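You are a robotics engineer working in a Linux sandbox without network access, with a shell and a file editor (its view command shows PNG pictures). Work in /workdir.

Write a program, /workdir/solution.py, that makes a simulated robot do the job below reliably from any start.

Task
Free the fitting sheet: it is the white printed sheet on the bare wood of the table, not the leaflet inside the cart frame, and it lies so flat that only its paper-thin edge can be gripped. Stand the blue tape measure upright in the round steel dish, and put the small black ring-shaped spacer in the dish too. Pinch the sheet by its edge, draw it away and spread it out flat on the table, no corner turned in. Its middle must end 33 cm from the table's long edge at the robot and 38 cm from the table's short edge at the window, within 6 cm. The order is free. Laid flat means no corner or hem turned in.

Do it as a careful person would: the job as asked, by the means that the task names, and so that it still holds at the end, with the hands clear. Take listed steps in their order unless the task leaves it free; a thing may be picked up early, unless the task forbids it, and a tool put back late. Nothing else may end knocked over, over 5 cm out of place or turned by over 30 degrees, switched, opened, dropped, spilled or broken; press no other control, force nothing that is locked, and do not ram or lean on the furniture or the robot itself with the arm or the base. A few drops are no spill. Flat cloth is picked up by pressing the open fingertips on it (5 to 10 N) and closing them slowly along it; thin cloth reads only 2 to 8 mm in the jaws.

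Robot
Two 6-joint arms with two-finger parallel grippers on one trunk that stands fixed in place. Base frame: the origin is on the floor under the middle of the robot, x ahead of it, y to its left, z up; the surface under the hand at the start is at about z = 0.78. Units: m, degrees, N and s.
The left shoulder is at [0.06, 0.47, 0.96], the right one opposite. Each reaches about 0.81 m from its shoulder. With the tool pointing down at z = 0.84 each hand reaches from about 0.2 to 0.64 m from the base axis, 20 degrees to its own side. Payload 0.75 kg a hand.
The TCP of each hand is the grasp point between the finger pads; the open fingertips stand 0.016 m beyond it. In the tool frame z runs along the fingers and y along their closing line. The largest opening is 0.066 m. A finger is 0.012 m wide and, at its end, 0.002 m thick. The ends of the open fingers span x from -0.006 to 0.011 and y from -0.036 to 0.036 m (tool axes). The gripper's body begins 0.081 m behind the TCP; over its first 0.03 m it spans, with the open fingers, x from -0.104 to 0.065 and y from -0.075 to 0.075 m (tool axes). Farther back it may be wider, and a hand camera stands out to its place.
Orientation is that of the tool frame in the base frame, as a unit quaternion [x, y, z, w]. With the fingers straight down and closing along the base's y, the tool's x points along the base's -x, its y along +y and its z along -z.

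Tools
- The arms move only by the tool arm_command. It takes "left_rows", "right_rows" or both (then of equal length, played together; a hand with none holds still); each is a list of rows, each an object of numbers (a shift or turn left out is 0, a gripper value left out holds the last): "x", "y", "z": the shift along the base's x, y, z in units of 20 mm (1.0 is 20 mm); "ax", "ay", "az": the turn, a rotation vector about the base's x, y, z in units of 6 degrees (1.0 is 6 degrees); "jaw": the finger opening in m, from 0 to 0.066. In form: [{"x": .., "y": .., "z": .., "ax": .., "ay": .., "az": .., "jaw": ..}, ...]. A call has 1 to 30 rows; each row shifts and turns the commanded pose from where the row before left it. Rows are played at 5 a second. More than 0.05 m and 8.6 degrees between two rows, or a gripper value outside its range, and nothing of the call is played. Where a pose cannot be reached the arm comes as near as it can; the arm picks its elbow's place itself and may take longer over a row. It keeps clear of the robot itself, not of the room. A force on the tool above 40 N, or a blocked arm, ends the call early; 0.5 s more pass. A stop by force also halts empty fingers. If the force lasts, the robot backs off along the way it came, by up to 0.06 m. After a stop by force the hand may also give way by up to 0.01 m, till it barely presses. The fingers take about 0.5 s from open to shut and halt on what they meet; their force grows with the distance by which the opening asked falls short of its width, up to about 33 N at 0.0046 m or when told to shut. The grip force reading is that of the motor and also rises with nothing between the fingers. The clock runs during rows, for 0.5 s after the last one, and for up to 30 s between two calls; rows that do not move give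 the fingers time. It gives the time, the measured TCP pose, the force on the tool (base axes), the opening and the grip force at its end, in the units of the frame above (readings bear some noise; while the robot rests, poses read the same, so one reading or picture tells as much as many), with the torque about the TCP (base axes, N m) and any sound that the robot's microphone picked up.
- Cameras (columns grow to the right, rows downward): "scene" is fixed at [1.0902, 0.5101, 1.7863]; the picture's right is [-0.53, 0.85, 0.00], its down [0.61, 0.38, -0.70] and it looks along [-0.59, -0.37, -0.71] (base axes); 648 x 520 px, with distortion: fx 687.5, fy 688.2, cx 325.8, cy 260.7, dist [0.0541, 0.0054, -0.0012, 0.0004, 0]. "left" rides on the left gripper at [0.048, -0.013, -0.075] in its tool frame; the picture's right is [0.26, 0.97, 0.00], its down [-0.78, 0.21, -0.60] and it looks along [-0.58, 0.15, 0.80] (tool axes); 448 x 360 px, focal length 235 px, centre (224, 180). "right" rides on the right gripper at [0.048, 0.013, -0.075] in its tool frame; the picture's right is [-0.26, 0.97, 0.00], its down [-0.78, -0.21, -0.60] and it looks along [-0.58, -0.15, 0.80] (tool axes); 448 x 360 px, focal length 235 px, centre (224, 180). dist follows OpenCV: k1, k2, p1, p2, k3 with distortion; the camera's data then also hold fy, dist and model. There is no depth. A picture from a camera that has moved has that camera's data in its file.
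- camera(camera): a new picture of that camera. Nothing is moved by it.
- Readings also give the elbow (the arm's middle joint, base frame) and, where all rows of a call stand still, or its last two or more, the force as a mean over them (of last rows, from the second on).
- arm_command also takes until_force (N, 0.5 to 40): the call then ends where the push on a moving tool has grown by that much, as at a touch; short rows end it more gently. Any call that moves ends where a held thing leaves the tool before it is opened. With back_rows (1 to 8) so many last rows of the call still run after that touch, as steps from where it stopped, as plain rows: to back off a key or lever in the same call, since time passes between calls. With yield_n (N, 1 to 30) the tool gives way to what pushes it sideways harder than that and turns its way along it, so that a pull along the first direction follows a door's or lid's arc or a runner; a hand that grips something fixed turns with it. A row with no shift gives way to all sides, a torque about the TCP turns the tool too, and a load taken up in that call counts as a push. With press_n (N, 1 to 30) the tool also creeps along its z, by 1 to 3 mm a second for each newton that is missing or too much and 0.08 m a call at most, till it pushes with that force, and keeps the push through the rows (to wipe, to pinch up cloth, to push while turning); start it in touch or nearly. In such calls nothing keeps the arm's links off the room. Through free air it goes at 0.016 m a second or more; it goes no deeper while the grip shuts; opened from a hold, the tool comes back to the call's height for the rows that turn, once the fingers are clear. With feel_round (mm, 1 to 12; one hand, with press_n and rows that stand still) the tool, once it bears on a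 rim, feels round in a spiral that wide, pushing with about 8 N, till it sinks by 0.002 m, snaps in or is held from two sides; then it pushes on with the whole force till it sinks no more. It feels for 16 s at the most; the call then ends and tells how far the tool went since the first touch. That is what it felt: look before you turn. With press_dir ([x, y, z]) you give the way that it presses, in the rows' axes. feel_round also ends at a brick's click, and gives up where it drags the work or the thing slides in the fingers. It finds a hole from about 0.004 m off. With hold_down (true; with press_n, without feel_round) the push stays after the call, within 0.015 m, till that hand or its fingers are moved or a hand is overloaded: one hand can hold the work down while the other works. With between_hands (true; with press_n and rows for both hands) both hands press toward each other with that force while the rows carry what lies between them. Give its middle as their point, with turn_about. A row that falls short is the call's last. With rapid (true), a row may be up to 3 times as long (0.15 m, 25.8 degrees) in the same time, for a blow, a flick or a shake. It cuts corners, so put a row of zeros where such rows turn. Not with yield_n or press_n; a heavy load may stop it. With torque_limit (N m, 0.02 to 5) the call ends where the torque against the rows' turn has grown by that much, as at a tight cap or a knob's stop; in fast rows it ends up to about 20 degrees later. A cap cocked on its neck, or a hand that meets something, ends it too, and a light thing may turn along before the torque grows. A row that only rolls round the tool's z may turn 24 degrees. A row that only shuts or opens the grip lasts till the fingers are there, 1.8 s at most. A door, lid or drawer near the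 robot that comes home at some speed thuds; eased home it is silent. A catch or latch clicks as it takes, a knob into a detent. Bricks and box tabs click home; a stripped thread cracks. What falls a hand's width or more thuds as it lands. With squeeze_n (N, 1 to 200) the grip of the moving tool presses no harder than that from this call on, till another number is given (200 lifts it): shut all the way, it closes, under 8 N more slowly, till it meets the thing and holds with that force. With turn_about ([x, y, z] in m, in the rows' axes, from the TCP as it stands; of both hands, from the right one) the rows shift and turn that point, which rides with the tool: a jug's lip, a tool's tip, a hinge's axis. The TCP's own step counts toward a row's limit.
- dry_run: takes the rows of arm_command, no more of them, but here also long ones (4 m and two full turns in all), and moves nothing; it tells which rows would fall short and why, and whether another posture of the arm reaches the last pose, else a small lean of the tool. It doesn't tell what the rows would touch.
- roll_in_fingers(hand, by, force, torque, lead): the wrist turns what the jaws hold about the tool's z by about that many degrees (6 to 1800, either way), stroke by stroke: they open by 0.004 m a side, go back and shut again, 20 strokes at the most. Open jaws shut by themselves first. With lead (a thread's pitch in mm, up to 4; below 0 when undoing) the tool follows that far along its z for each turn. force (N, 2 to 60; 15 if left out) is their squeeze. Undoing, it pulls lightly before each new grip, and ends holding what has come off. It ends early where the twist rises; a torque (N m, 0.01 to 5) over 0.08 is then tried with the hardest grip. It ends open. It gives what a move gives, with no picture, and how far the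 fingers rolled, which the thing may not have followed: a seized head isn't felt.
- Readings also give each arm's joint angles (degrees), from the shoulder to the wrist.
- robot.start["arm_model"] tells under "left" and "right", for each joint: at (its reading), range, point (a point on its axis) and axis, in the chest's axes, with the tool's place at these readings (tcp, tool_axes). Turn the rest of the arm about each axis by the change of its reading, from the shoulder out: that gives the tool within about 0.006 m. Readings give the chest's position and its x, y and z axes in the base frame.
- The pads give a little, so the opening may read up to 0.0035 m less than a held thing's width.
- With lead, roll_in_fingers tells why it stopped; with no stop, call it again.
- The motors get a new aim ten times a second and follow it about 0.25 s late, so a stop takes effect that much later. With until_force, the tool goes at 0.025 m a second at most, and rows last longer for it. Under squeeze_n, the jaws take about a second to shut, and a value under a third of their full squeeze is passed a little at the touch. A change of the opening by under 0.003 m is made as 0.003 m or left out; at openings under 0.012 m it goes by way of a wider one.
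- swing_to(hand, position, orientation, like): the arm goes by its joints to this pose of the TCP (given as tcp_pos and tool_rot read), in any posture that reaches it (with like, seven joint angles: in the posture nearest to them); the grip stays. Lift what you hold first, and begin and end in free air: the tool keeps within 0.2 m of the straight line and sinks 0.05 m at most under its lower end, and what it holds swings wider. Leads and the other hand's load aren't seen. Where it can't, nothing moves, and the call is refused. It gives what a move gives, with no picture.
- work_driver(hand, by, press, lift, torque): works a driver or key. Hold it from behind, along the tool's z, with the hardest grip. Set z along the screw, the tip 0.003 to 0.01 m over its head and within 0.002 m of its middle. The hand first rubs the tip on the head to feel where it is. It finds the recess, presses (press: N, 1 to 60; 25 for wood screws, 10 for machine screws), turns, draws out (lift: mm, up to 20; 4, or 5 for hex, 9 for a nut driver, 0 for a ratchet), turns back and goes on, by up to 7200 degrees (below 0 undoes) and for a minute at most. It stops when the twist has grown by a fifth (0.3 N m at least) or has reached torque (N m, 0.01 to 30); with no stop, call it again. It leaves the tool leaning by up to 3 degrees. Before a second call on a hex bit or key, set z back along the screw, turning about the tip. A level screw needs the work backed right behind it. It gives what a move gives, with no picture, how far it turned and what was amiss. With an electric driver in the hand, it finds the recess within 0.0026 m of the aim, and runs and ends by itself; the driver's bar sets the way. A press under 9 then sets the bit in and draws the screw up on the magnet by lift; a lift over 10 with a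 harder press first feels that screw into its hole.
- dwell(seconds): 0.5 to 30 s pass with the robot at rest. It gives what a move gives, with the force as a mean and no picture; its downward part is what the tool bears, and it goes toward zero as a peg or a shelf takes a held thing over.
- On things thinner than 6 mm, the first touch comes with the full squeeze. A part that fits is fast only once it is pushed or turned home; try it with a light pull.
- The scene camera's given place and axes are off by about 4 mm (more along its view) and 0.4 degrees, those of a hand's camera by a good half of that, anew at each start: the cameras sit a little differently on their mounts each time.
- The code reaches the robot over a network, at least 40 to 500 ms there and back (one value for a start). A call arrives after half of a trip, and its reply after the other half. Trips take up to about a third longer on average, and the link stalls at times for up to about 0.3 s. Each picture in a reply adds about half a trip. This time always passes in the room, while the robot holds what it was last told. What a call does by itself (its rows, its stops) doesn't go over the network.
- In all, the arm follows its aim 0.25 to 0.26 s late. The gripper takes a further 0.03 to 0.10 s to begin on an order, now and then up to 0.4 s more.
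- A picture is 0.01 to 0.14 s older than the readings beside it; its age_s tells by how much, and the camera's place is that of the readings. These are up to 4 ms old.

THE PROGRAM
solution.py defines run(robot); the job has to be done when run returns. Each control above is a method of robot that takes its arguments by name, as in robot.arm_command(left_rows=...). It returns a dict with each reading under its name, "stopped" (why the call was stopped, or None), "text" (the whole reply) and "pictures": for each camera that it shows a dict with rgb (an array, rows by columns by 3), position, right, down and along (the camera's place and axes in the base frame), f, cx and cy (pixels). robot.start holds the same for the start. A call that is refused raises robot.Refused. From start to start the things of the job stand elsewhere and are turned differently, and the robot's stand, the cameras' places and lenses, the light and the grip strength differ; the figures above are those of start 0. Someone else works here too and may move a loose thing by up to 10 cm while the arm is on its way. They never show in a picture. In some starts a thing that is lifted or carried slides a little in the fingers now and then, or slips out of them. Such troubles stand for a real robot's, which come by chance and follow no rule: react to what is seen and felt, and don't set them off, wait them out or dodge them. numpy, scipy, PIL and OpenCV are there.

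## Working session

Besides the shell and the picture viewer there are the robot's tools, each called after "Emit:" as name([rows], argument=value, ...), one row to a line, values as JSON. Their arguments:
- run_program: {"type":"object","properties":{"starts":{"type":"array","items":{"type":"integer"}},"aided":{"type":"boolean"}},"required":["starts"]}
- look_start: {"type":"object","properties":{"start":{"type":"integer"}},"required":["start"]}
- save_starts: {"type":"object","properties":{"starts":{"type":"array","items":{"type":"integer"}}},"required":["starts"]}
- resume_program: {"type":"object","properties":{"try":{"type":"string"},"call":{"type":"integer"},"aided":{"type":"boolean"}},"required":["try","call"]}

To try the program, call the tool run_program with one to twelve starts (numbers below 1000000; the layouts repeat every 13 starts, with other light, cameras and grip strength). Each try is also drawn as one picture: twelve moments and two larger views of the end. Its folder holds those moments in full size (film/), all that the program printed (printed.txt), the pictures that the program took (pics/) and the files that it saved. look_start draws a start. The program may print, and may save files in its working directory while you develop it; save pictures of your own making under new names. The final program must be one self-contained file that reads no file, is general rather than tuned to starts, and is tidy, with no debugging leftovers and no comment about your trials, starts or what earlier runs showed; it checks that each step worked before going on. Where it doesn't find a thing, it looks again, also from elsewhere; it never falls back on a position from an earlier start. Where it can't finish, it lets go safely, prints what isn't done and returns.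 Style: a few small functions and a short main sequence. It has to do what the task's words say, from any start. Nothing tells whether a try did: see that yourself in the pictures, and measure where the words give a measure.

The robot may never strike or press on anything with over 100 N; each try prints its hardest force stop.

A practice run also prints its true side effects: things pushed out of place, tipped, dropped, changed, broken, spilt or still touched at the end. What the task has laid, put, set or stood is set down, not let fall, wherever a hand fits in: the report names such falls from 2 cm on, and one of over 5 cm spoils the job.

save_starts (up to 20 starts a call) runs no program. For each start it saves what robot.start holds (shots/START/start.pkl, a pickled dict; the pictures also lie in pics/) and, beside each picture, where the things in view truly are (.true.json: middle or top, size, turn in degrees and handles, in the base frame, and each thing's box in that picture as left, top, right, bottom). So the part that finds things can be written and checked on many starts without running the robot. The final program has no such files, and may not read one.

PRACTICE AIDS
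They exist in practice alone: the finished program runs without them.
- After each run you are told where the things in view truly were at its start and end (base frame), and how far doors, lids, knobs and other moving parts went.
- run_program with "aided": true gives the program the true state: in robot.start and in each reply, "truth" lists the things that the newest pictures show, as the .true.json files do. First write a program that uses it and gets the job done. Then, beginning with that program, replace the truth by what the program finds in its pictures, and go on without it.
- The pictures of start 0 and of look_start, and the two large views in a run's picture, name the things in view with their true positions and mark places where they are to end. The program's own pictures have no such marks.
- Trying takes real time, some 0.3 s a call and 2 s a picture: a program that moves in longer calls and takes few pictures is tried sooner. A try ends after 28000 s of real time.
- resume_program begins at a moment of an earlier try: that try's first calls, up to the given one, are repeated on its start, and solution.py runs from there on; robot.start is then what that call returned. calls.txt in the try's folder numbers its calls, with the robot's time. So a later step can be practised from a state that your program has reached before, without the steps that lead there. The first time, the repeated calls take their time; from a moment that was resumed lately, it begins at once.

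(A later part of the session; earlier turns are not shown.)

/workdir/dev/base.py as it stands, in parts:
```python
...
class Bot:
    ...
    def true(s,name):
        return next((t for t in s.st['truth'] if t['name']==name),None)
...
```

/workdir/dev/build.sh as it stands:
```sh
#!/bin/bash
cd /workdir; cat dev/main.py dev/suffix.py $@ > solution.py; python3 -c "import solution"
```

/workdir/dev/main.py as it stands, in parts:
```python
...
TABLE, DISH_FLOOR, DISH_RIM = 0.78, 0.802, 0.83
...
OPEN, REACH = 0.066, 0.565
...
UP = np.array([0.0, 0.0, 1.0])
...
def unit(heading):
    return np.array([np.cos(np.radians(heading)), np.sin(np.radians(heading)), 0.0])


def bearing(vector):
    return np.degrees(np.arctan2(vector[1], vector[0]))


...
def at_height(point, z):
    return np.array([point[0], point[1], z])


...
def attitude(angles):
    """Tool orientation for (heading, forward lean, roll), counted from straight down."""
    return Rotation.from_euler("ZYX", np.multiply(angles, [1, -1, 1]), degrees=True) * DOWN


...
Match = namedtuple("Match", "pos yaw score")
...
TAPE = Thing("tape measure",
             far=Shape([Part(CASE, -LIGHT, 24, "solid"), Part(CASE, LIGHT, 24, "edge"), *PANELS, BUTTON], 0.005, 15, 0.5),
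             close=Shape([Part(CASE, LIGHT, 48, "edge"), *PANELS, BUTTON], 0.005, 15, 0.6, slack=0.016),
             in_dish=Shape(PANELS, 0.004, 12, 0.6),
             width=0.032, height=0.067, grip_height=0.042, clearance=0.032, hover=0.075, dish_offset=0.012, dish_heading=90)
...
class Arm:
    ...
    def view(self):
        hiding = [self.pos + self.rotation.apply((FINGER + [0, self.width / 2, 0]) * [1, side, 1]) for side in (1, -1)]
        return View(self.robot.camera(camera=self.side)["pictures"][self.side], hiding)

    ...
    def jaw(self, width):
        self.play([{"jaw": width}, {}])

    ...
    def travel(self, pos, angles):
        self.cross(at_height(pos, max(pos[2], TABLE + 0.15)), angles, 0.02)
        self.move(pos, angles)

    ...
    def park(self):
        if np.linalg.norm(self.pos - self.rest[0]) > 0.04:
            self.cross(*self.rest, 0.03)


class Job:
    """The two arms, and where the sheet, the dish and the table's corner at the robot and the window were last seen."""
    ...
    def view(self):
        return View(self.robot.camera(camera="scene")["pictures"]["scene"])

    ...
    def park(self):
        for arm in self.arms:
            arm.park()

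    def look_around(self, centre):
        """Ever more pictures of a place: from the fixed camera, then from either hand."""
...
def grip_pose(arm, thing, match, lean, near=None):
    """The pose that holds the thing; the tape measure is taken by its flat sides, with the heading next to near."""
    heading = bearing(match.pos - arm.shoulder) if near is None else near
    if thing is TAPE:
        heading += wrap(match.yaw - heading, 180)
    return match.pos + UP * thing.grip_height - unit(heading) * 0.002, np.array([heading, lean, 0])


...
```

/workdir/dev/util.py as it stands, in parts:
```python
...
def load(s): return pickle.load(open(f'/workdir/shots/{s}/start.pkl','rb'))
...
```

Emit:
run_program(starts=[2012,2014,2015,2016,2017,2018,2020,2021])

```text
start 2012: the program ran to its end; ended at 294 s after 203 calls; force stops 0; side effects: tape measure was let fall 4 cm into its place; picture: runs/085_start2012/film.png
truly, at the start (base frame, m): tape measure middle [0.307, 0.281, 0.814], turned 45.0 degrees; parts dish top [0.38, -0.09, 0.802], turned 90.0 degrees; wheel spacer middle [0.513, 0.054, 0.791], turned 73.0 degrees; wheel fitting sheet middle [0.415, 0.185, 0.78], its own corners [[0.533, 0.051, 0.78], [0.513, 0.334, 0.78], [0.297, 0.319, 0.78], [0.317, 0.036, 0.78]], 100% lying open; assembly table right end top [0.61, 0.19, 0.78], turned 90.0 degrees; steel parts dish middle [0.38, -0.09, 0.809], turned 90.0 degrees; lock nut middle [0.512, -0.168, 0.849], turned 90.0 degrees; tow handle middle [0.763, 0.45, 0.793], turned 90.0 degrees; lock nut middle [0.333, -0.492, 0.849], turned 90.0 degrees; rubber mallet middle [0.9, 0.295, 0.809], turned -177.0 degrees; instruction leaflet middle [0.566, -0.418, 0.797], its own corners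 [[0.63, -0.584, 0.79], [0.707, -0.311, 0.788], [0.501, -0.253, 0.806], [0.424, -0.526, 0.801]], 100% lying open
truly, at the end (base frame, m): tape measure middle [0.296, 0.298, 0.814], turned 36.0 degrees; parts dish top [0.38, -0.09, 0.802], turned 90.0 degrees; wheel spacer middle [0.359, -0.087, 0.813], turned -12.0 degrees; wheel fitting sheet middle [0.415, 0.184, 0.78], its own corners [[0.532, 0.05, 0.78], [0.513, 0.333, 0.78], [0.298, 0.319, 0.78], [0.316, 0.036, 0.78]], 100% lying open; assembly table right end top [0.61, 0.19, 0.78], turned 90.0 degrees; steel parts dish middle [0.38, -0.09, 0.809], turned 90.0 degrees; lock nut middle [0.512, -0.168, 0.849], turned 90.0 degrees; lock nut middle [0.333, -0.492, 0.849], turned 90.0 degrees
Not done: the tape measure is not seen standing in the dish.
Not done: the sheet is not seen flat at its place.
dri+ hov+ gra+ set+ pas hov+ gra+ set+ put+ see+ sto dri+ hov+ gra+ pas hov+ gra+ pas hov hov hov hov sto see+ see stops 2

start 2014: the program ran to its end; ended at 280 s after 252 calls; force stops 0; side effects: none; picture: runs/085_start2014/film.png
truly, at the start (base frame, m): tape measure middle [0.423, 0.082, 0.814], turned -57.0 degrees; parts dish top [0.38, -0.14, 0.802], turned 90.0 degrees; wheel spacer middle [0.459, 0.16, 0.791], turned 158.0 degrees; wheel fitting sheet middle [0.415, 0.135, 0.78], its own corners [[0.533, 0.001, 0.78], [0.513, 0.284, 0.78], [0.297, 0.269, 0.78], [0.317, -0.014, 0.78]], 100% lying open; assembly table right end top [0.61, 0.14, 0.78], turned 90.0 degrees; steel parts dish middle [0.38, -0.14, 0.809], turned 90.0 degrees; lock nut middle [0.512, -0.218, 0.849], turned 90.0 degrees; tow handle middle [0.763, 0.4, 0.793], turned 90.0 degrees
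truly, at the end (base frame, m): tape measure middle [0.39, -0.127, 0.836], turned -84.0 degrees; parts dish top [0.38, -0.139, 0.802], turned 91.0 degrees; wheel spacer middle [0.34, -0.136, 0.813], turned 77.0 degrees; wheel fitting sheet middle [0.578, 0.147, 0.78], its own corners [[0.694, 0.011, 0.78], [0.677, 0.295, 0.78], [0.461, 0.282, 0.78], [0.478, -0.002, 0.78]], 100% lying open; assembly table right end top [0.61, 0.14, 0.78], turned 90.0 degrees; steel parts dish middle [0.38, -0.139, 0.809], turned 91.0 degrees; lock nut middle [0.512, -0.218, 0.849], turned 90.0 degrees
dri+ hov+ gra+ set+ pas hov+ gra+ set+ put+ see+ sto dri+ hov+ gra+ set+ pas hov+ gra+ set+ put+ see+ sto see+ see+ sur+ sli sur+ bri+ sco+ pin+ dra lie+ stops 0

start 2015: the program ran to its end; ended at 249 s after 212 calls; force stops 0; side effects: none; picture: runs/085_start2015/film.png
truly, at the start (base frame, m): tape measure middle [0.447, 0.099, 0.814], turned -138.0 degrees; parts dish top [0.38, -0.14, 0.802], turned 90.0 degrees; wheel spacer middle [0.373, 0.06, 0.791], turned -141.0 degrees; wheel fitting sheet middle [0.415, 0.135, 0.78], its own corners [[0.533, 0.001, 0.78], [0.513, 0.284, 0.78], [0.297, 0.269, 0.78], [0.317, -0.014, 0.78]], 100% lying open; assembly table right end top [0.61, 0.14, 0.78], turned 90.0 degrees; steel parts dish middle [0.38, -0.14, 0.809], turned 90.0 degrees; lock nut middle [0.513, -0.218, 0.849], turned 90.0 degrees
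truly, at the end (base frame, m): tape measure middle [0.395, -0.135, 0.836], turned -91.0 degrees; wheel spacer middle [0.349, -0.13, 0.813], turned 157.0 degrees; wheel fitting sheet middle [0.579, 0.15, 0.78], its own corners [[0.694, 0.013, 0.78], [0.68, 0.297, 0.78], [0.465, 0.286, 0.78], [0.478, 0.003, 0.78]], 100% lying open; assembly table right end top [0.61, 0.14, 0.78], turned 90.0 degrees; steel parts dish middle [0.38, -0.14, 0.809], turned 90.0 degrees; lock nut middle [0.513, -0.218, 0.849], turned 90.0 degrees
dri+ hov+ gra+ set+ put+ see+ sto dri+ hov+ gra+ set+ pas hov+ gra+ set+ put+ see+ sto see+ see+ sur+ sli sur+ bri+ sco+ pin+ dra lie+ stops 0

start 2016: the program ran to its end; ended at 355 s after 285 calls; force stops 0; side effects: none; picture: runs/085_start2016/film.png
truly, at the start (base frame, m): tape measure middle [0.402, 0.086, 0.814], turned -147.0 degrees; parts dish top [0.38, -0.14, 0.802], turned 90.0 degrees; wheel spacer middle [0.484, 0.159, 0.791], turned -96.0 degrees; wheel fitting sheet middle [0.415, 0.135, 0.78], its own corners [[0.533, 0.001, 0.78], [0.513, 0.284, 0.78], [0.297, 0.269, 0.78], [0.317, -0.014, 0.78]], 100% lying open; assembly table right end top [0.61, 0.14, 0.78], turned 90.0 degrees; steel parts dish middle [0.38, -0.14, 0.809], turned 90.0 degrees; lock nut middle [0.513, -0.218, 0.849], turned 90.0 degrees
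truly, at the end (base frame, m): tape measure middle [0.395, -0.131, 0.836], turned 88.0 degrees; wheel spacer middle [0.347, -0.139, 0.813], turned -155.0 degrees; wheel fitting sheet middle [0.574, 0.157, 0.78], its own corners [[0.694, 0.025, 0.78], [0.67, 0.308, 0.78], [0.454, 0.289, 0.78], [0.479, 0.006, 0.78]], 100% lying open; assembly table right end top [0.61, 0.14, 0.78], turned 90.0 degrees; steel parts dish middle [0.38, -0.14, 0.809], turned 90.0 degrees; lock nut middle [0.513, -0.218, 0.849], turned 90.0 degrees
dri+ hov+ gra+ pas hov+ gra+ set+ pas hov+ gra+ set+ put+ see+ sto dri+ hov+ gra+ set+ pas hov+ gra+ set+ put+ see+ sto see+ see+ sur+ sli sur+ bri+ sco+ pin+ dra lie+ stops 1

start 2017: the program ran to its end; ended at 287 s after 257 calls; force stops 0; side effects: none; picture: runs/085_start2017/film.png
truly, at the start (base frame, m): tape measure middle [0.375, 0.137, 0.814], turned -13.0 degrees; parts dish top [0.38, -0.14, 0.802], turned 90.0 degrees; wheel spacer middle [0.517, 0.082, 0.791], turned 149.0 degrees; wheel fitting sheet middle [0.415, 0.135, 0.78], its own corners [[0.533, 0.001, 0.78], [0.513, 0.284, 0.78], [0.297, 0.269, 0.78], [0.317, -0.014, 0.78]], 100% lying open; assembly table right end top [0.61, 0.14, 0.78], turned 90.0 degrees; steel parts dish middle [0.38, -0.14, 0.809], turned 90.0 degrees; lock nut middle [0.513, -0.218, 0.849], turned 90.0 degrees
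truly, at the end (base frame, m): tape measure middle [0.4, -0.137, 0.836], turned -83.0 degrees; wheel spacer middle [0.35, -0.142, 0.813], turned 76.0 degrees; wheel fitting sheet middle [0.583, 0.156, 0.78], its own corners [[0.703, 0.023, 0.78], [0.679, 0.306, 0.78], [0.464, 0.288, 0.78], [0.487, 0.005, 0.78]], 100% lying open; assembly table right end top [0.61, 0.14, 0.78], turned 90.0 degrees; steel parts dish middle [0.38, -0.14, 0.809], turned 90.0 degrees; lock nut middle [0.513, -0.218, 0.849], turned 90.0 degrees; lock nut middle [0.333, -0.542, 0.849], turned 90.0 degrees
dri+ hov+ gra+ set+ pas hov+ gra+ set+ put+ see+ sto dri+ hov+ gra+ set+ pas hov+ gra+ set+ put+ see+ sto see+ see+ sur+ sli sur+ bri+ sco+ pin+ dra lie+ stops 0

start 2018: the program ran to its end; ended at 377 s after 300 calls; force stops 0; side effects: none; picture: runs/085_start2018/film.png
truly, at the start (base frame, m): tape measure middle [0.367, 0.205, 0.814], turned 169.0 degrees; parts dish top [0.38, -0.19, 0.802], turned 90.0 degrees; wheel spacer middle [0.479, 0.034, 0.791], turned 86.0 degrees; wheel fitting sheet middle [0.415, 0.085, 0.78], its own corners [[0.533, -0.049, 0.78], [0.513, 0.234, 0.78], [0.297, 0.219, 0.78], [0.317, -0.064, 0.78]], 100% lying open; assembly table right end top [0.61, 0.09, 0.78], turned 90.0 degrees; steel parts dish middle [0.38, -0.19, 0.809], turned 90.0 degrees; lock nut middle [0.512, -0.268, 0.849], turned 90.0 degrees
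truly, at the end (base frame, m): tape measure middle [0.4, -0.185, 0.836], turned 92.0 degrees; parts dish top [0.38, -0.19, 0.802], turned 90.0 degrees; wheel spacer middle [0.346, -0.184, 0.813], turned 38.0 degrees; wheel fitting sheet middle [0.575, 0.099, 0.78], its own corners [[0.688, -0.038, 0.78], [0.677, 0.245, 0.78], [0.461, 0.237, 0.78], [0.473, -0.047, 0.78]], 100% lying open; assembly table right end top [0.61, 0.09, 0.78], turned 90.0 degrees; steel parts dish middle [0.38, -0.19, 0.809], turned 90.0 degrees; lock nut middle [0.512, -0.268, 0.849], turned 90.0 degrees
dri+ hov+ gra+ set+ put+ see+ sto dri+ hov+ gra+ set+ pas hov+ gra+ set+ put+ see+ sto see+ see+ sur+ sli sur+ bri+ sco+ pin- sur+ bri+ sco+ pin+ dra sur+ sli sur+ bri+ sco+ pin+ dra lie+ stops 0

start 2020: the program ran to its end; ended at 273 s after 202 calls; force stops 0; side effects: none; picture: runs/085_start2020/film.png
truly, at the start (base frame, m): tape measure middle [0.333, 0.233, 0.814], turned 15.0 degrees; parts dish top [0.38, -0.14, 0.802], turned 90.0 degrees; wheel spacer middle [0.479, 0.004, 0.791], turned -67.0 degrees; wheel fitting sheet middle [0.415, 0.135, 0.78], its own corners [[0.533, 0.001, 0.78], [0.513, 0.284, 0.78], [0.297, 0.269, 0.78], [0.317, -0.014, 0.78]], 100% lying open; assembly table right end top [0.61, 0.14, 0.78], turned 90.0 degrees; steel parts dish middle [0.38, -0.14, 0.809], turned 90.0 degrees; lock nut middle [0.512, -0.218, 0.849], turned 90.0 degrees; tow handle middle [0.763, 0.4, 0.793], turned 90.0 degrees
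truly, at the end (base frame, m): tape measure middle [0.391, -0.133, 0.836], turned -90.0 degrees; parts dish top [0.38, -0.14, 0.802], turned 90.0 degrees; wheel spacer middle [0.347, -0.137, 0.813], turned -114.0 degrees; wheel fitting sheet middle [0.586, 0.149, 0.78], its own corners [[0.705, 0.016, 0.78], [0.681, 0.299, 0.78], [0.466, 0.281, 0.78], [0.49, -0.002, 0.78]], 100% lying open; assembly table right end top [0.61, 0.14, 0.78], turned 90.0 degrees; steel parts dish middle [0.38, -0.14, 0.809], turned 90.0 degrees; lock nut middle [0.512, -0.218, 0.849], turned 90.0 degrees
dri+ hov+ gra+ set+ put+ see+ sto dri+ hov+ gra+ set+ pas hov+ gra+ set+ put+ see+ sto see+ see+ sur+ sli sur+ bri+ sco+ pin+ dra lie+ stops 0

start 2021: the program ran to its end; ended at 260 s after 209 calls; force stops 0; side effects: none; picture: runs/085_start2021/film.png
truly, at the start (base frame, m): tape measure middle [0.367, 0.173, 0.814], turned 39.0 degrees; parts dish top [0.38, -0.14, 0.802], turned 90.0 degrees; wheel spacer middle [0.377, 0.079, 0.791], turned 33.0 degrees; wheel fitting sheet middle [0.415, 0.135, 0.78], its own corners [[0.533, 0.001, 0.78], [0.513, 0.284, 0.78], [0.297, 0.269, 0.78], [0.317, -0.014, 0.78]], 100% lying open; assembly table right end top [0.61, 0.14, 0.78], turned 90.0 degrees; steel parts dish middle [0.38, -0.14, 0.809], turned 90.0 degrees; lock nut middle [0.512, -0.218, 0.849], turned 90.0 degrees
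truly, at the end (base frame, m): tape measure middle [0.398, -0.126, 0.836], turned -90.0 degrees; wheel spacer middle [0.336, -0.138, 0.813], turned -23.0 degrees; wheel fitting sheet middle [0.577, 0.154, 0.78], its own corners [[0.693, 0.018, 0.78], [0.677, 0.302, 0.78], [0.462, 0.29, 0.78], [0.477, 0.006, 0.78]], 100% lying open; assembly table right end top [0.61, 0.14, 0.78], turned 90.0 degrees; steel parts dish middle [0.377, -0.14, 0.809], turned 90.0 degrees; lock nut middle [0.512, -0.218, 0.849], turned 90.0 degrees; lock nut middle [0.333, -0.542, 0.849], turned 90.0 degrees
dri+ hov+ gra+ set+ put+ see+ sto dri+ hov+ gra+ set+ pas hov+ gra+ set+ put+ see+ sto see+ see+ sur+ sli sur+ bri+ sco+ pin+ dra lie+ stops 0
```

```bash
cd /workdir && sed -n '/>stow tape/,/<stow/p' runs/085_start2012/events.txt | grep -E 'see|STOP' | grep -v DISH | cut -c1-110; sed -n '/<pinch_corner True/,/<survey/p' runs/085_start2018/events.txt | head -9 | cut -c1-100
```

```text
100 128 see 26 tape measure [0.325, 0.252] -128 0.51 
105 136 see 27 tape measure@close [0.302, 0.272, 0.794] 43 0.75 
111 142 see 28 tape measure@close [0.301, 0.273, 0.795] 38 0.76 
114 146 see 29 tape measure@close [0.303, 0.274, 0.793] 48 0.76 
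117 149 see 30 tape measure@close [0.304, 0.278, 0.791] 46 0.74 
122 156 STOP stopped in row 1 (left hand): the held thing left the tool; the commanded pose is now the measure
127 162 see 32 tape measure [0.313, 0.267] 52 0.51 
132 170 see 33 tape measure@close [0.297, 0.279, 0.792] -136 0.75 
136 174 see 34 tape measure@close [0.295, 0.28, 0.793] -144 0.77 
139 178 see 35 tape measure@close [0.292, 0.28, 0.788] -135 0.72 
141 180 see 36 tape measure@close [0.298, 0.29, 0.791] -142 0.72 
147 188 STOP stopped in row 1 (left hand): the held thing left the tool; the commanded pose is now the measure
152 194 see 38 tape measure [0.308, 0.277] 47 0.53 
157 204 see 39 tape measure@close [0.273, 0.303, 0.789] 54 0.61 
163 210 see 40 tape measure@close [0.274, 0.296, 0.784] 46 0.61 
166 216 see 41 tape measure [0.488, 0.401] 55 0.55 
171 228 see 42 tape measure@close [0.476, 0.39, 0.765] 70 0.58 NO
175 235 see 43 tape measure [0.597, -0.059] -98 0.56 
176 235 see 44 tape measure [0.295, 0.27] 42 0.51 
181 251 see 45 tape measure@close [0.333, 0.321, 0.788] 46 0.57 NO
184 257 see 46 tape measure [0.488, 0.401] 56 0.54 
189 268 see 47 tape measure@close [0.477, 0.39, 0.765] 69 0.58 NO
193 276 see 48 tape measure [0.597, -0.061] -95 0.57 
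214 266 <pinch_corner True [0.274, 0.186, 0.829] 0.0015
214 266 >draw_sheet
215 266 see 58 SHEET [0.376, 0.089] 7 0.6 
218 268 see 59 SHEET [0.378, 0.088] 6 0.59 
221 270 see 60 SHEET [0.383, 0.087] 4 0.57 
223 272 see 61 SHEET [0.429, 0.087] -6 0.54 NO
225 275 see 62 SHEET [0.493, 0.092] -8 0.54 NO
226 277 <draw_sheet None
232 288 see 63 SHEET [0.559, 0.091] -8 0.82 
```

```bash
cd /workdir && python3 dev/lg.py 085_start2012:26,27,30,33,38,39,40,45
```

```text
(no output)
```

View /workdir/view/a.png

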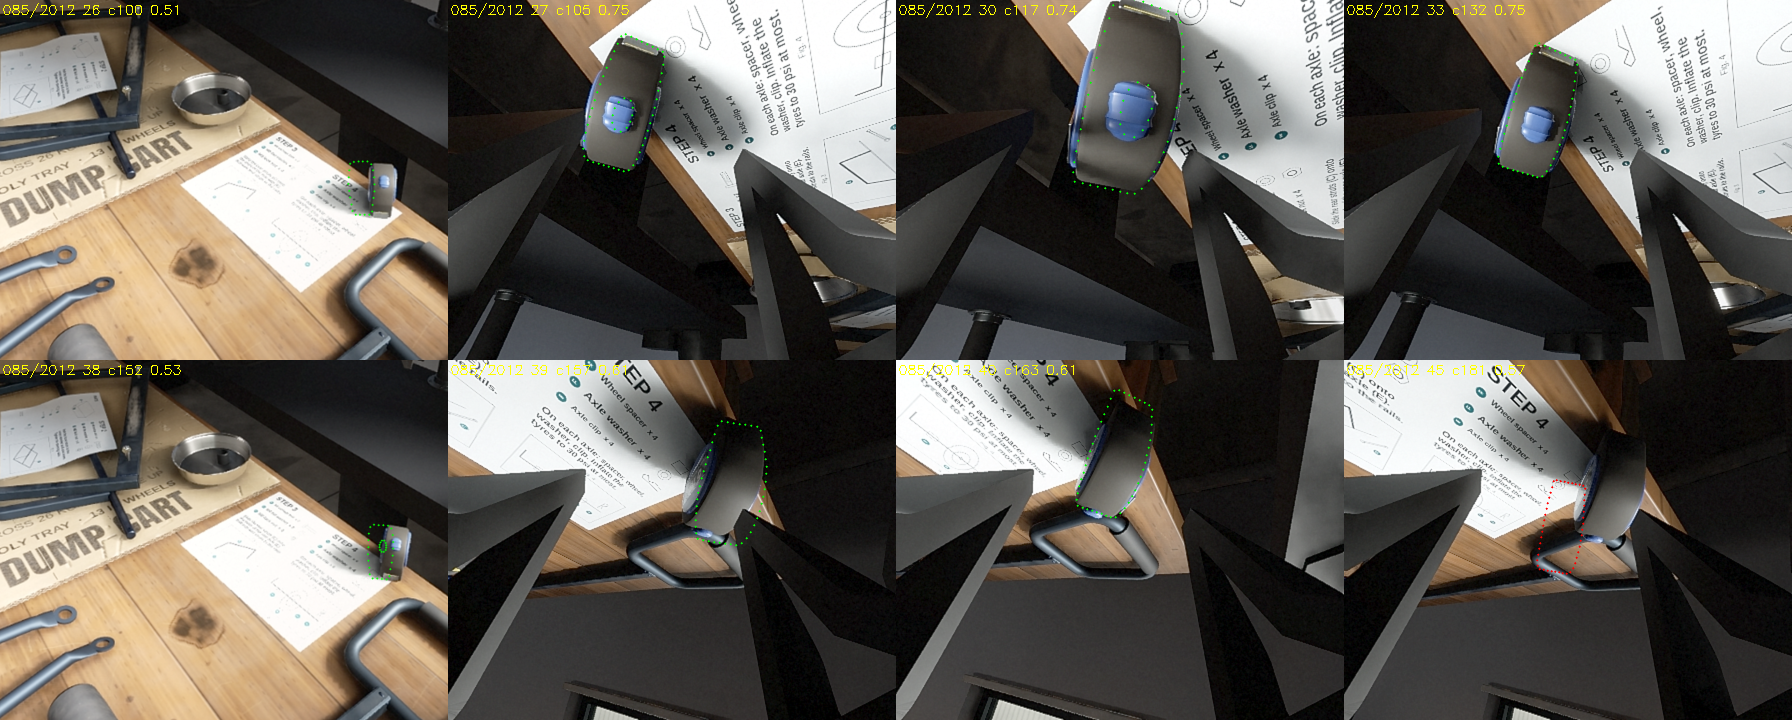

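```bash
cd /workdir && cat > dev/r3.py <<'E'

def _test(robot):
    job = Job(robot)
    t = robot.start['truth']; T = {x['name']: x for x in t}; _S['truth'].update(T)
    c = at_height(T['wheel fitting sheet']['centre'], TABLE)
    for v in job.look_around(c): pass
    tp = T['tape measure']; m = Match(at_height(tp['centre'], TABLE), tp.get('turn', tp.get('yaw')), 0)
    arm = job.left; job.right.park(); arm.jaw(OPEN); radial = bearing(m.pos - arm.shoulder)
    for near in (radial + 40, radial - 40):
        pos, angles = grip_pose(arm, TAPE, m, 20, near)
        for k in (1.0, 1.5):
            arm.travel(pos - attitude(angles).apply(UP) * TAPE.hover * k - unit(angles[0]) * TAPE.hover / 4, angles); arm.view()
    arm.park()
E
dev/build.sh dev/r3.py; python3 - <<'E'
import pickle,json,glob
print(json.load(open(glob.glob('/workdir/shots/10/pics/*scene.true.json')[0]))[0] if glob.glob('/workdir/shots/10/pics/*scene.true.json') else glob.glob('/workdir/shots/10/*'))
E
```

```text
Traceback (most recent call last):
  File "<stdin>", line 2, in <module>
KeyError: 0
```

Emit:
run_program(starts=[2012,114,23,36,49,62], aided=true)

```text
start 2012: the program ran to its end; ended at 44 s after 33 calls; force stops 0; side effects: none; picture: runs/086_start2012/film.png
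truly, at the start (base frame, m): tape measure middle [0.307, 0.281, 0.814], turned 45.0 degrees; parts dish top [0.38, -0.09, 0.802], turned 90.0 degrees; wheel spacer middle [0.513, 0.054, 0.791], turned 73.0 degrees; wheel fitting sheet middle [0.415, 0.185, 0.78], its own corners [[0.533, 0.051, 0.78], [0.513, 0.334, 0.78], [0.297, 0.319, 0.78], [0.317, 0.036, 0.78]], 100% lying open; assembly table right end top [0.61, 0.19, 0.78], turned 90.0 degrees; steel parts dish middle [0.38, -0.09, 0.809], turned 90.0 degrees; lock nut middle [0.512, -0.168, 0.849], turned 90.0 degrees; tow handle middle [0.763, 0.45, 0.793], turned 90.0 degrees; lock nut middle [0.333, -0.492, 0.849], turned 90.0 degrees; rubber mallet middle [0.9, 0.295, 0.809], turned -177.0 degrees; instruction leaflet middle [0.566, -0.418, 0.797], its own corners [[0.63, -0.584, 0.79], [0.707, -0.311, 0.788], [0.501, -0.253, 0.806], [0.424, -0.526, 0.801]], 100% lying open
truly, at the end (base frame, m): tape measure middle [0.307, 0.281, 0.814], turned 45.0 degrees; parts dish top [0.38, -0.09, 0.802], turned 90.0 degrees; wheel spacer middle [0.513, 0.054, 0.791], turned 73.0 degrees; wheel fitting sheet middle [0.415, 0.185, 0.78], its own corners [[0.533, 0.051, 0.78], [0.513, 0.334, 0.78], [0.297, 0.319, 0.78], [0.317, 0.036, 0.78]], 100% lying open; assembly table right end top [0.61, 0.19, 0.78], turned 90.0 degrees; steel parts dish middle [0.38, -0.09, 0.809], turned 90.0 degrees; lock nut middle [0.333, -0.492, 0.849], turned 90.0 degrees; lock nut middle [0.512, -0.168, 0.849], turned 90.0 degrees
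 stops 0

start 114: the program ran to its end; ended at 46 s after 33 calls; force stops 0; side effects: none; picture: runs/086_start114/film.png
truly, at the start (base frame, m): tape measure middle [0.307, 0.281, 0.814], turned 45.0 degrees; parts dish top [0.38, -0.09, 0.802], turned 90.0 degrees; wheel spacer middle [0.513, 0.054, 0.791], turned 73.0 degrees; wheel fitting sheet middle [0.415, 0.185, 0.78], its own corners [[0.533, 0.051, 0.78], [0.513, 0.334, 0.78], [0.297, 0.319, 0.78], [0.317, 0.036, 0.78]], 100% lying open; assembly table right end top [0.61, 0.19, 0.78], turned 90.0 degrees; steel parts dish middle [0.38, -0.09, 0.809], turned 90.0 degrees; lock nut middle [0.513, -0.168, 0.849], turned 90.0 degrees; tow handle middle [0.762, 0.45, 0.793], turned 90.0 degrees
truly, at the end (base frame, m): tape measure middle [0.307, 0.281, 0.814], turned 45.0 degrees; parts dish top [0.38, -0.09, 0.802], turned 90.0 degrees; wheel spacer middle [0.513, 0.054, 0.791], turned 73.0 degrees; wheel fitting sheet middle [0.415, 0.185, 0.78], its own corners [[0.533, 0.051, 0.78], [0.513, 0.334, 0.78], [0.297, 0.319, 0.78], [0.317, 0.036, 0.78]], 100% lying open; assembly table right end top [0.61, 0.19, 0.78], turned 90.0 degrees; steel parts dish middle [0.38, -0.09, 0.809], turned 90.0 degrees; lock nut middle [0.513, -0.168, 0.849], turned 90.0 degrees
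 stops 0

start 23: the program ran to its end; ended at 48 s after 30 calls; force stops 0; side effects: none; picture: runs/086_start23/film.png
truly, at the start (base frame, m): tape measure middle [0.307, 0.281, 0.814], turned 45.0 degrees; parts dish top [0.38, -0.09, 0.802], turned 90.0 degrees; wheel spacer middle [0.513, 0.054, 0.791], turned 73.0 degrees; wheel fitting sheet middle [0.415, 0.185, 0.78], its own corners [[0.533, 0.051, 0.78], [0.513, 0.334, 0.78], [0.297, 0.319, 0.78], [0.317, 0.036, 0.78]], 100% lying open; assembly table right end top [0.61, 0.19, 0.78], turned 90.0 degrees; steel parts dish middle [0.38, -0.09, 0.809], turned 90.0 degrees; lock nut middle [0.512, -0.168, 0.849], turned 90.0 degrees
truly, at the end (base frame, m): tape measure middle [0.307, 0.281, 0.814], turned 45.0 degrees; parts dish top [0.38, -0.09, 0.802], turned 90.0 degrees; wheel spacer middle [0.513, 0.054, 0.791], turned 73.0 degrees; wheel fitting sheet middle [0.415, 0.185, 0.78], its own corners [[0.533, 0.051, 0.78], [0.513, 0.334, 0.78], [0.297, 0.319, 0.78], [0.317, 0.036, 0.78]], 100% lying open; assembly table right end top [0.61, 0.19, 0.78], turned 90.0 degrees; steel parts dish middle [0.38, -0.09, 0.809], turned 90.0 degrees; lock nut middle [0.512, -0.168, 0.849], turned 90.0 degrees
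 stops 0

start 36: the program ran to its end; ended at 46 s after 33 calls; force stops 0; side effects: none; picture: runs/086_start36/film.png
truly, at the start (base frame, m): tape measure middle [0.307, 0.281, 0.814], turned 45.0 degrees; parts dish top [0.38, -0.09, 0.802], turned 90.0 degrees; wheel spacer middle [0.513, 0.054, 0.791], turned 73.0 degrees; wheel fitting sheet middle [0.415, 0.185, 0.78], its own corners [[0.533, 0.051, 0.78], [0.513, 0.334, 0.78], [0.297, 0.319, 0.78], [0.317, 0.036, 0.78]], 100% lying open; assembly table right end top [0.61, 0.19, 0.78], turned 90.0 degrees; steel parts dish middle [0.38, -0.09, 0.809], turned 90.0 degrees; lock nut middle [0.512, -0.168, 0.849], turned 90.0 degrees; instruction leaflet middle [0.566, -0.418, 0.797], its own corners [[0.63, -0.584, 0.79], [0.707, -0.311, 0.788], [0.501, -0.253, 0.806], [0.424, -0.526, 0.801]], 100% lying open
truly, at the end (base frame, m): tape measure middle [0.307, 0.281, 0.814], turned 45.0 degrees; parts dish top [0.38, -0.09, 0.802], turned 90.0 degrees; wheel spacer middle [0.513, 0.054, 0.791], turned 73.0 degrees; wheel fitting sheet middle [0.415, 0.185, 0.78], its own corners [[0.533, 0.051, 0.78], [0.513, 0.334, 0.78], [0.297, 0.319, 0.78], [0.317, 0.036, 0.78]], 100% lying open; assembly table right end top [0.61, 0.19, 0.78], turned 90.0 degrees; steel parts dish middle [0.38, -0.09, 0.809], turned 90.0 degrees; lock nut middle [0.512, -0.168, 0.849], turned 90.0 degrees
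 stops 0

start 49: the program ran to its end; ended at 40 s after 33 calls; force stops 0; side effects: none; picture: runs/086_start49/film.png
truly, at the start (base frame, m): tape measure middle [0.307, 0.281, 0.814], turned 45.0 degrees; parts dish top [0.38, -0.09, 0.802], turned 90.0 degrees; wheel spacer middle [0.513, 0.054, 0.791], turned 73.0 degrees; wheel fitting sheet middle [0.415, 0.185, 0.78], its own corners [[0.533, 0.051, 0.78], [0.513, 0.334, 0.78], [0.297, 0.319, 0.78], [0.317, 0.036, 0.78]], 100% lying open; assembly table right end top [0.61, 0.19, 0.78], turned 90.0 degrees; steel parts dish middle [0.38, -0.09, 0.809], turned 90.0 degrees; lock nut middle [0.513, -0.168, 0.849], turned 90.0 degrees; tow handle middle [0.762, 0.45, 0.793], turned 90.0 degrees
truly, at the end (base frame, m): tape measure middle [0.307, 0.281, 0.814], turned 45.0 degrees; parts dish top [0.38, -0.09, 0.802], turned 90.0 degrees; wheel spacer middle [0.513, 0.054, 0.791], turned 73.0 degrees; wheel fitting sheet middle [0.415, 0.185, 0.78], its own corners [[0.533, 0.051, 0.78], [0.513, 0.334, 0.78], [0.297, 0.319, 0.78], [0.317, 0.036, 0.78]], 100% lying open; assembly table right end top [0.61, 0.19, 0.78], turned 90.0 degrees; steel parts dish middle [0.38, -0.09, 0.809], turned 90.0 degrees; lock nut middle [0.333, -0.492, 0.849], turned 90.0 degrees; lock nut middle [0.513, -0.168, 0.849], turned 90.0 degrees
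 stops 0

start 62: the program ran to its end; ended at 38 s after 31 calls; force stops 0; side effects: none; picture: runs/086_start62/film.png
truly, at the start (base frame, m): tape measure middle [0.307, 0.281, 0.814], turned 45.0 degrees; parts dish top [0.38, -0.09, 0.802], turned 90.0 degrees; wheel spacer middle [0.513, 0.054, 0.791], turned 73.0 degrees; wheel fitting sheet middle [0.415, 0.185, 0.78], its own corners [[0.533, 0.051, 0.78], [0.513, 0.334, 0.78], [0.297, 0.319, 0.78], [0.317, 0.036, 0.78]], 100% lying open; assembly table right end top [0.61, 0.19, 0.78], turned 90.0 degrees; steel parts dish middle [0.38, -0.09, 0.809], turned 90.0 degrees; lock nut middle [0.512, -0.168, 0.849], turned 90.0 degrees; tow handle middle [0.763, 0.45, 0.793], turned 90.0 degrees
truly, at the end (base frame, m): tape measure middle [0.307, 0.281, 0.814], turned 45.0 degrees; parts dish top [0.38, -0.09, 0.802], turned 90.0 degrees; wheel spacer middle [0.513, 0.054, 0.791], turned 73.0 degrees; wheel fitting sheet middle [0.415, 0.185, 0.78], its own corners [[0.533, 0.051, 0.78], [0.513, 0.334, 0.78], [0.297, 0.319, 0.78], [0.317, 0.036, 0.78]], 100% lying open; assembly table right end top [0.61, 0.19, 0.78], turned 90.0 degrees; steel parts dish middle [0.38, -0.09, 0.809], turned 90.0 degrees; lock nut middle [0.512, -0.168, 0.849], turned 90.0 degrees
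 stops 0
```

```bash
cd /workdir && ls dev | head -100 && wc -l dev/main.py && cat dev/build.sh && ls runs | tail -20
```

```text
__pycache__
aided.py
base.py
build.sh
cv.py
data.py
dr.py
homo.py
lg.py
lost.py
lv.py
main.py
main_062.py
main_071.py
main_077.py
main_085.py
mont.py
motion.py
over.py
pinch.py
pv.py
queue.txt
r1.py
r2.py
r3.py
rs.py
sd.py
shapes.py
sight.py
sight2.py
sight_old.py
sl.py
sm.py
st.py
suffix.py
sv.py
sx.py
t1.py
t10.py
t11.py
t12.py
t13.py
t14.py
t15.py
t16.py
t17.py
t18.py
t19.py
t2.py
t20.py
t21.py
t22.py
t23.py
t24.py
t25.py
t26.py
t27.py
t28.py
t29.py
t3.py
t30.py
t31.py
t32.py
t33.py
t34.py
t35.py
t36.py
t37.py
t38.py
t4.py
t5.py
t6.py
t7.py
t8.py
t9.py
tops.py
tr.py
util.py
803 dev/main.py
#!/bin/bash
cd /workdir; cat dev/main.py dev/suffix.py $@ > solution.py; python3 -c "import solution"
084_start116
084_start2008
084_start2011
084_start2012
084_start2013
084_start2019
085_start2012
085_start2014
085_start2015
085_start2016
085_start2017
085_start2018
085_start2020
085_start2021
086_start114
086_start2012
086_start23
086_start36
086_start49
086_start62
```

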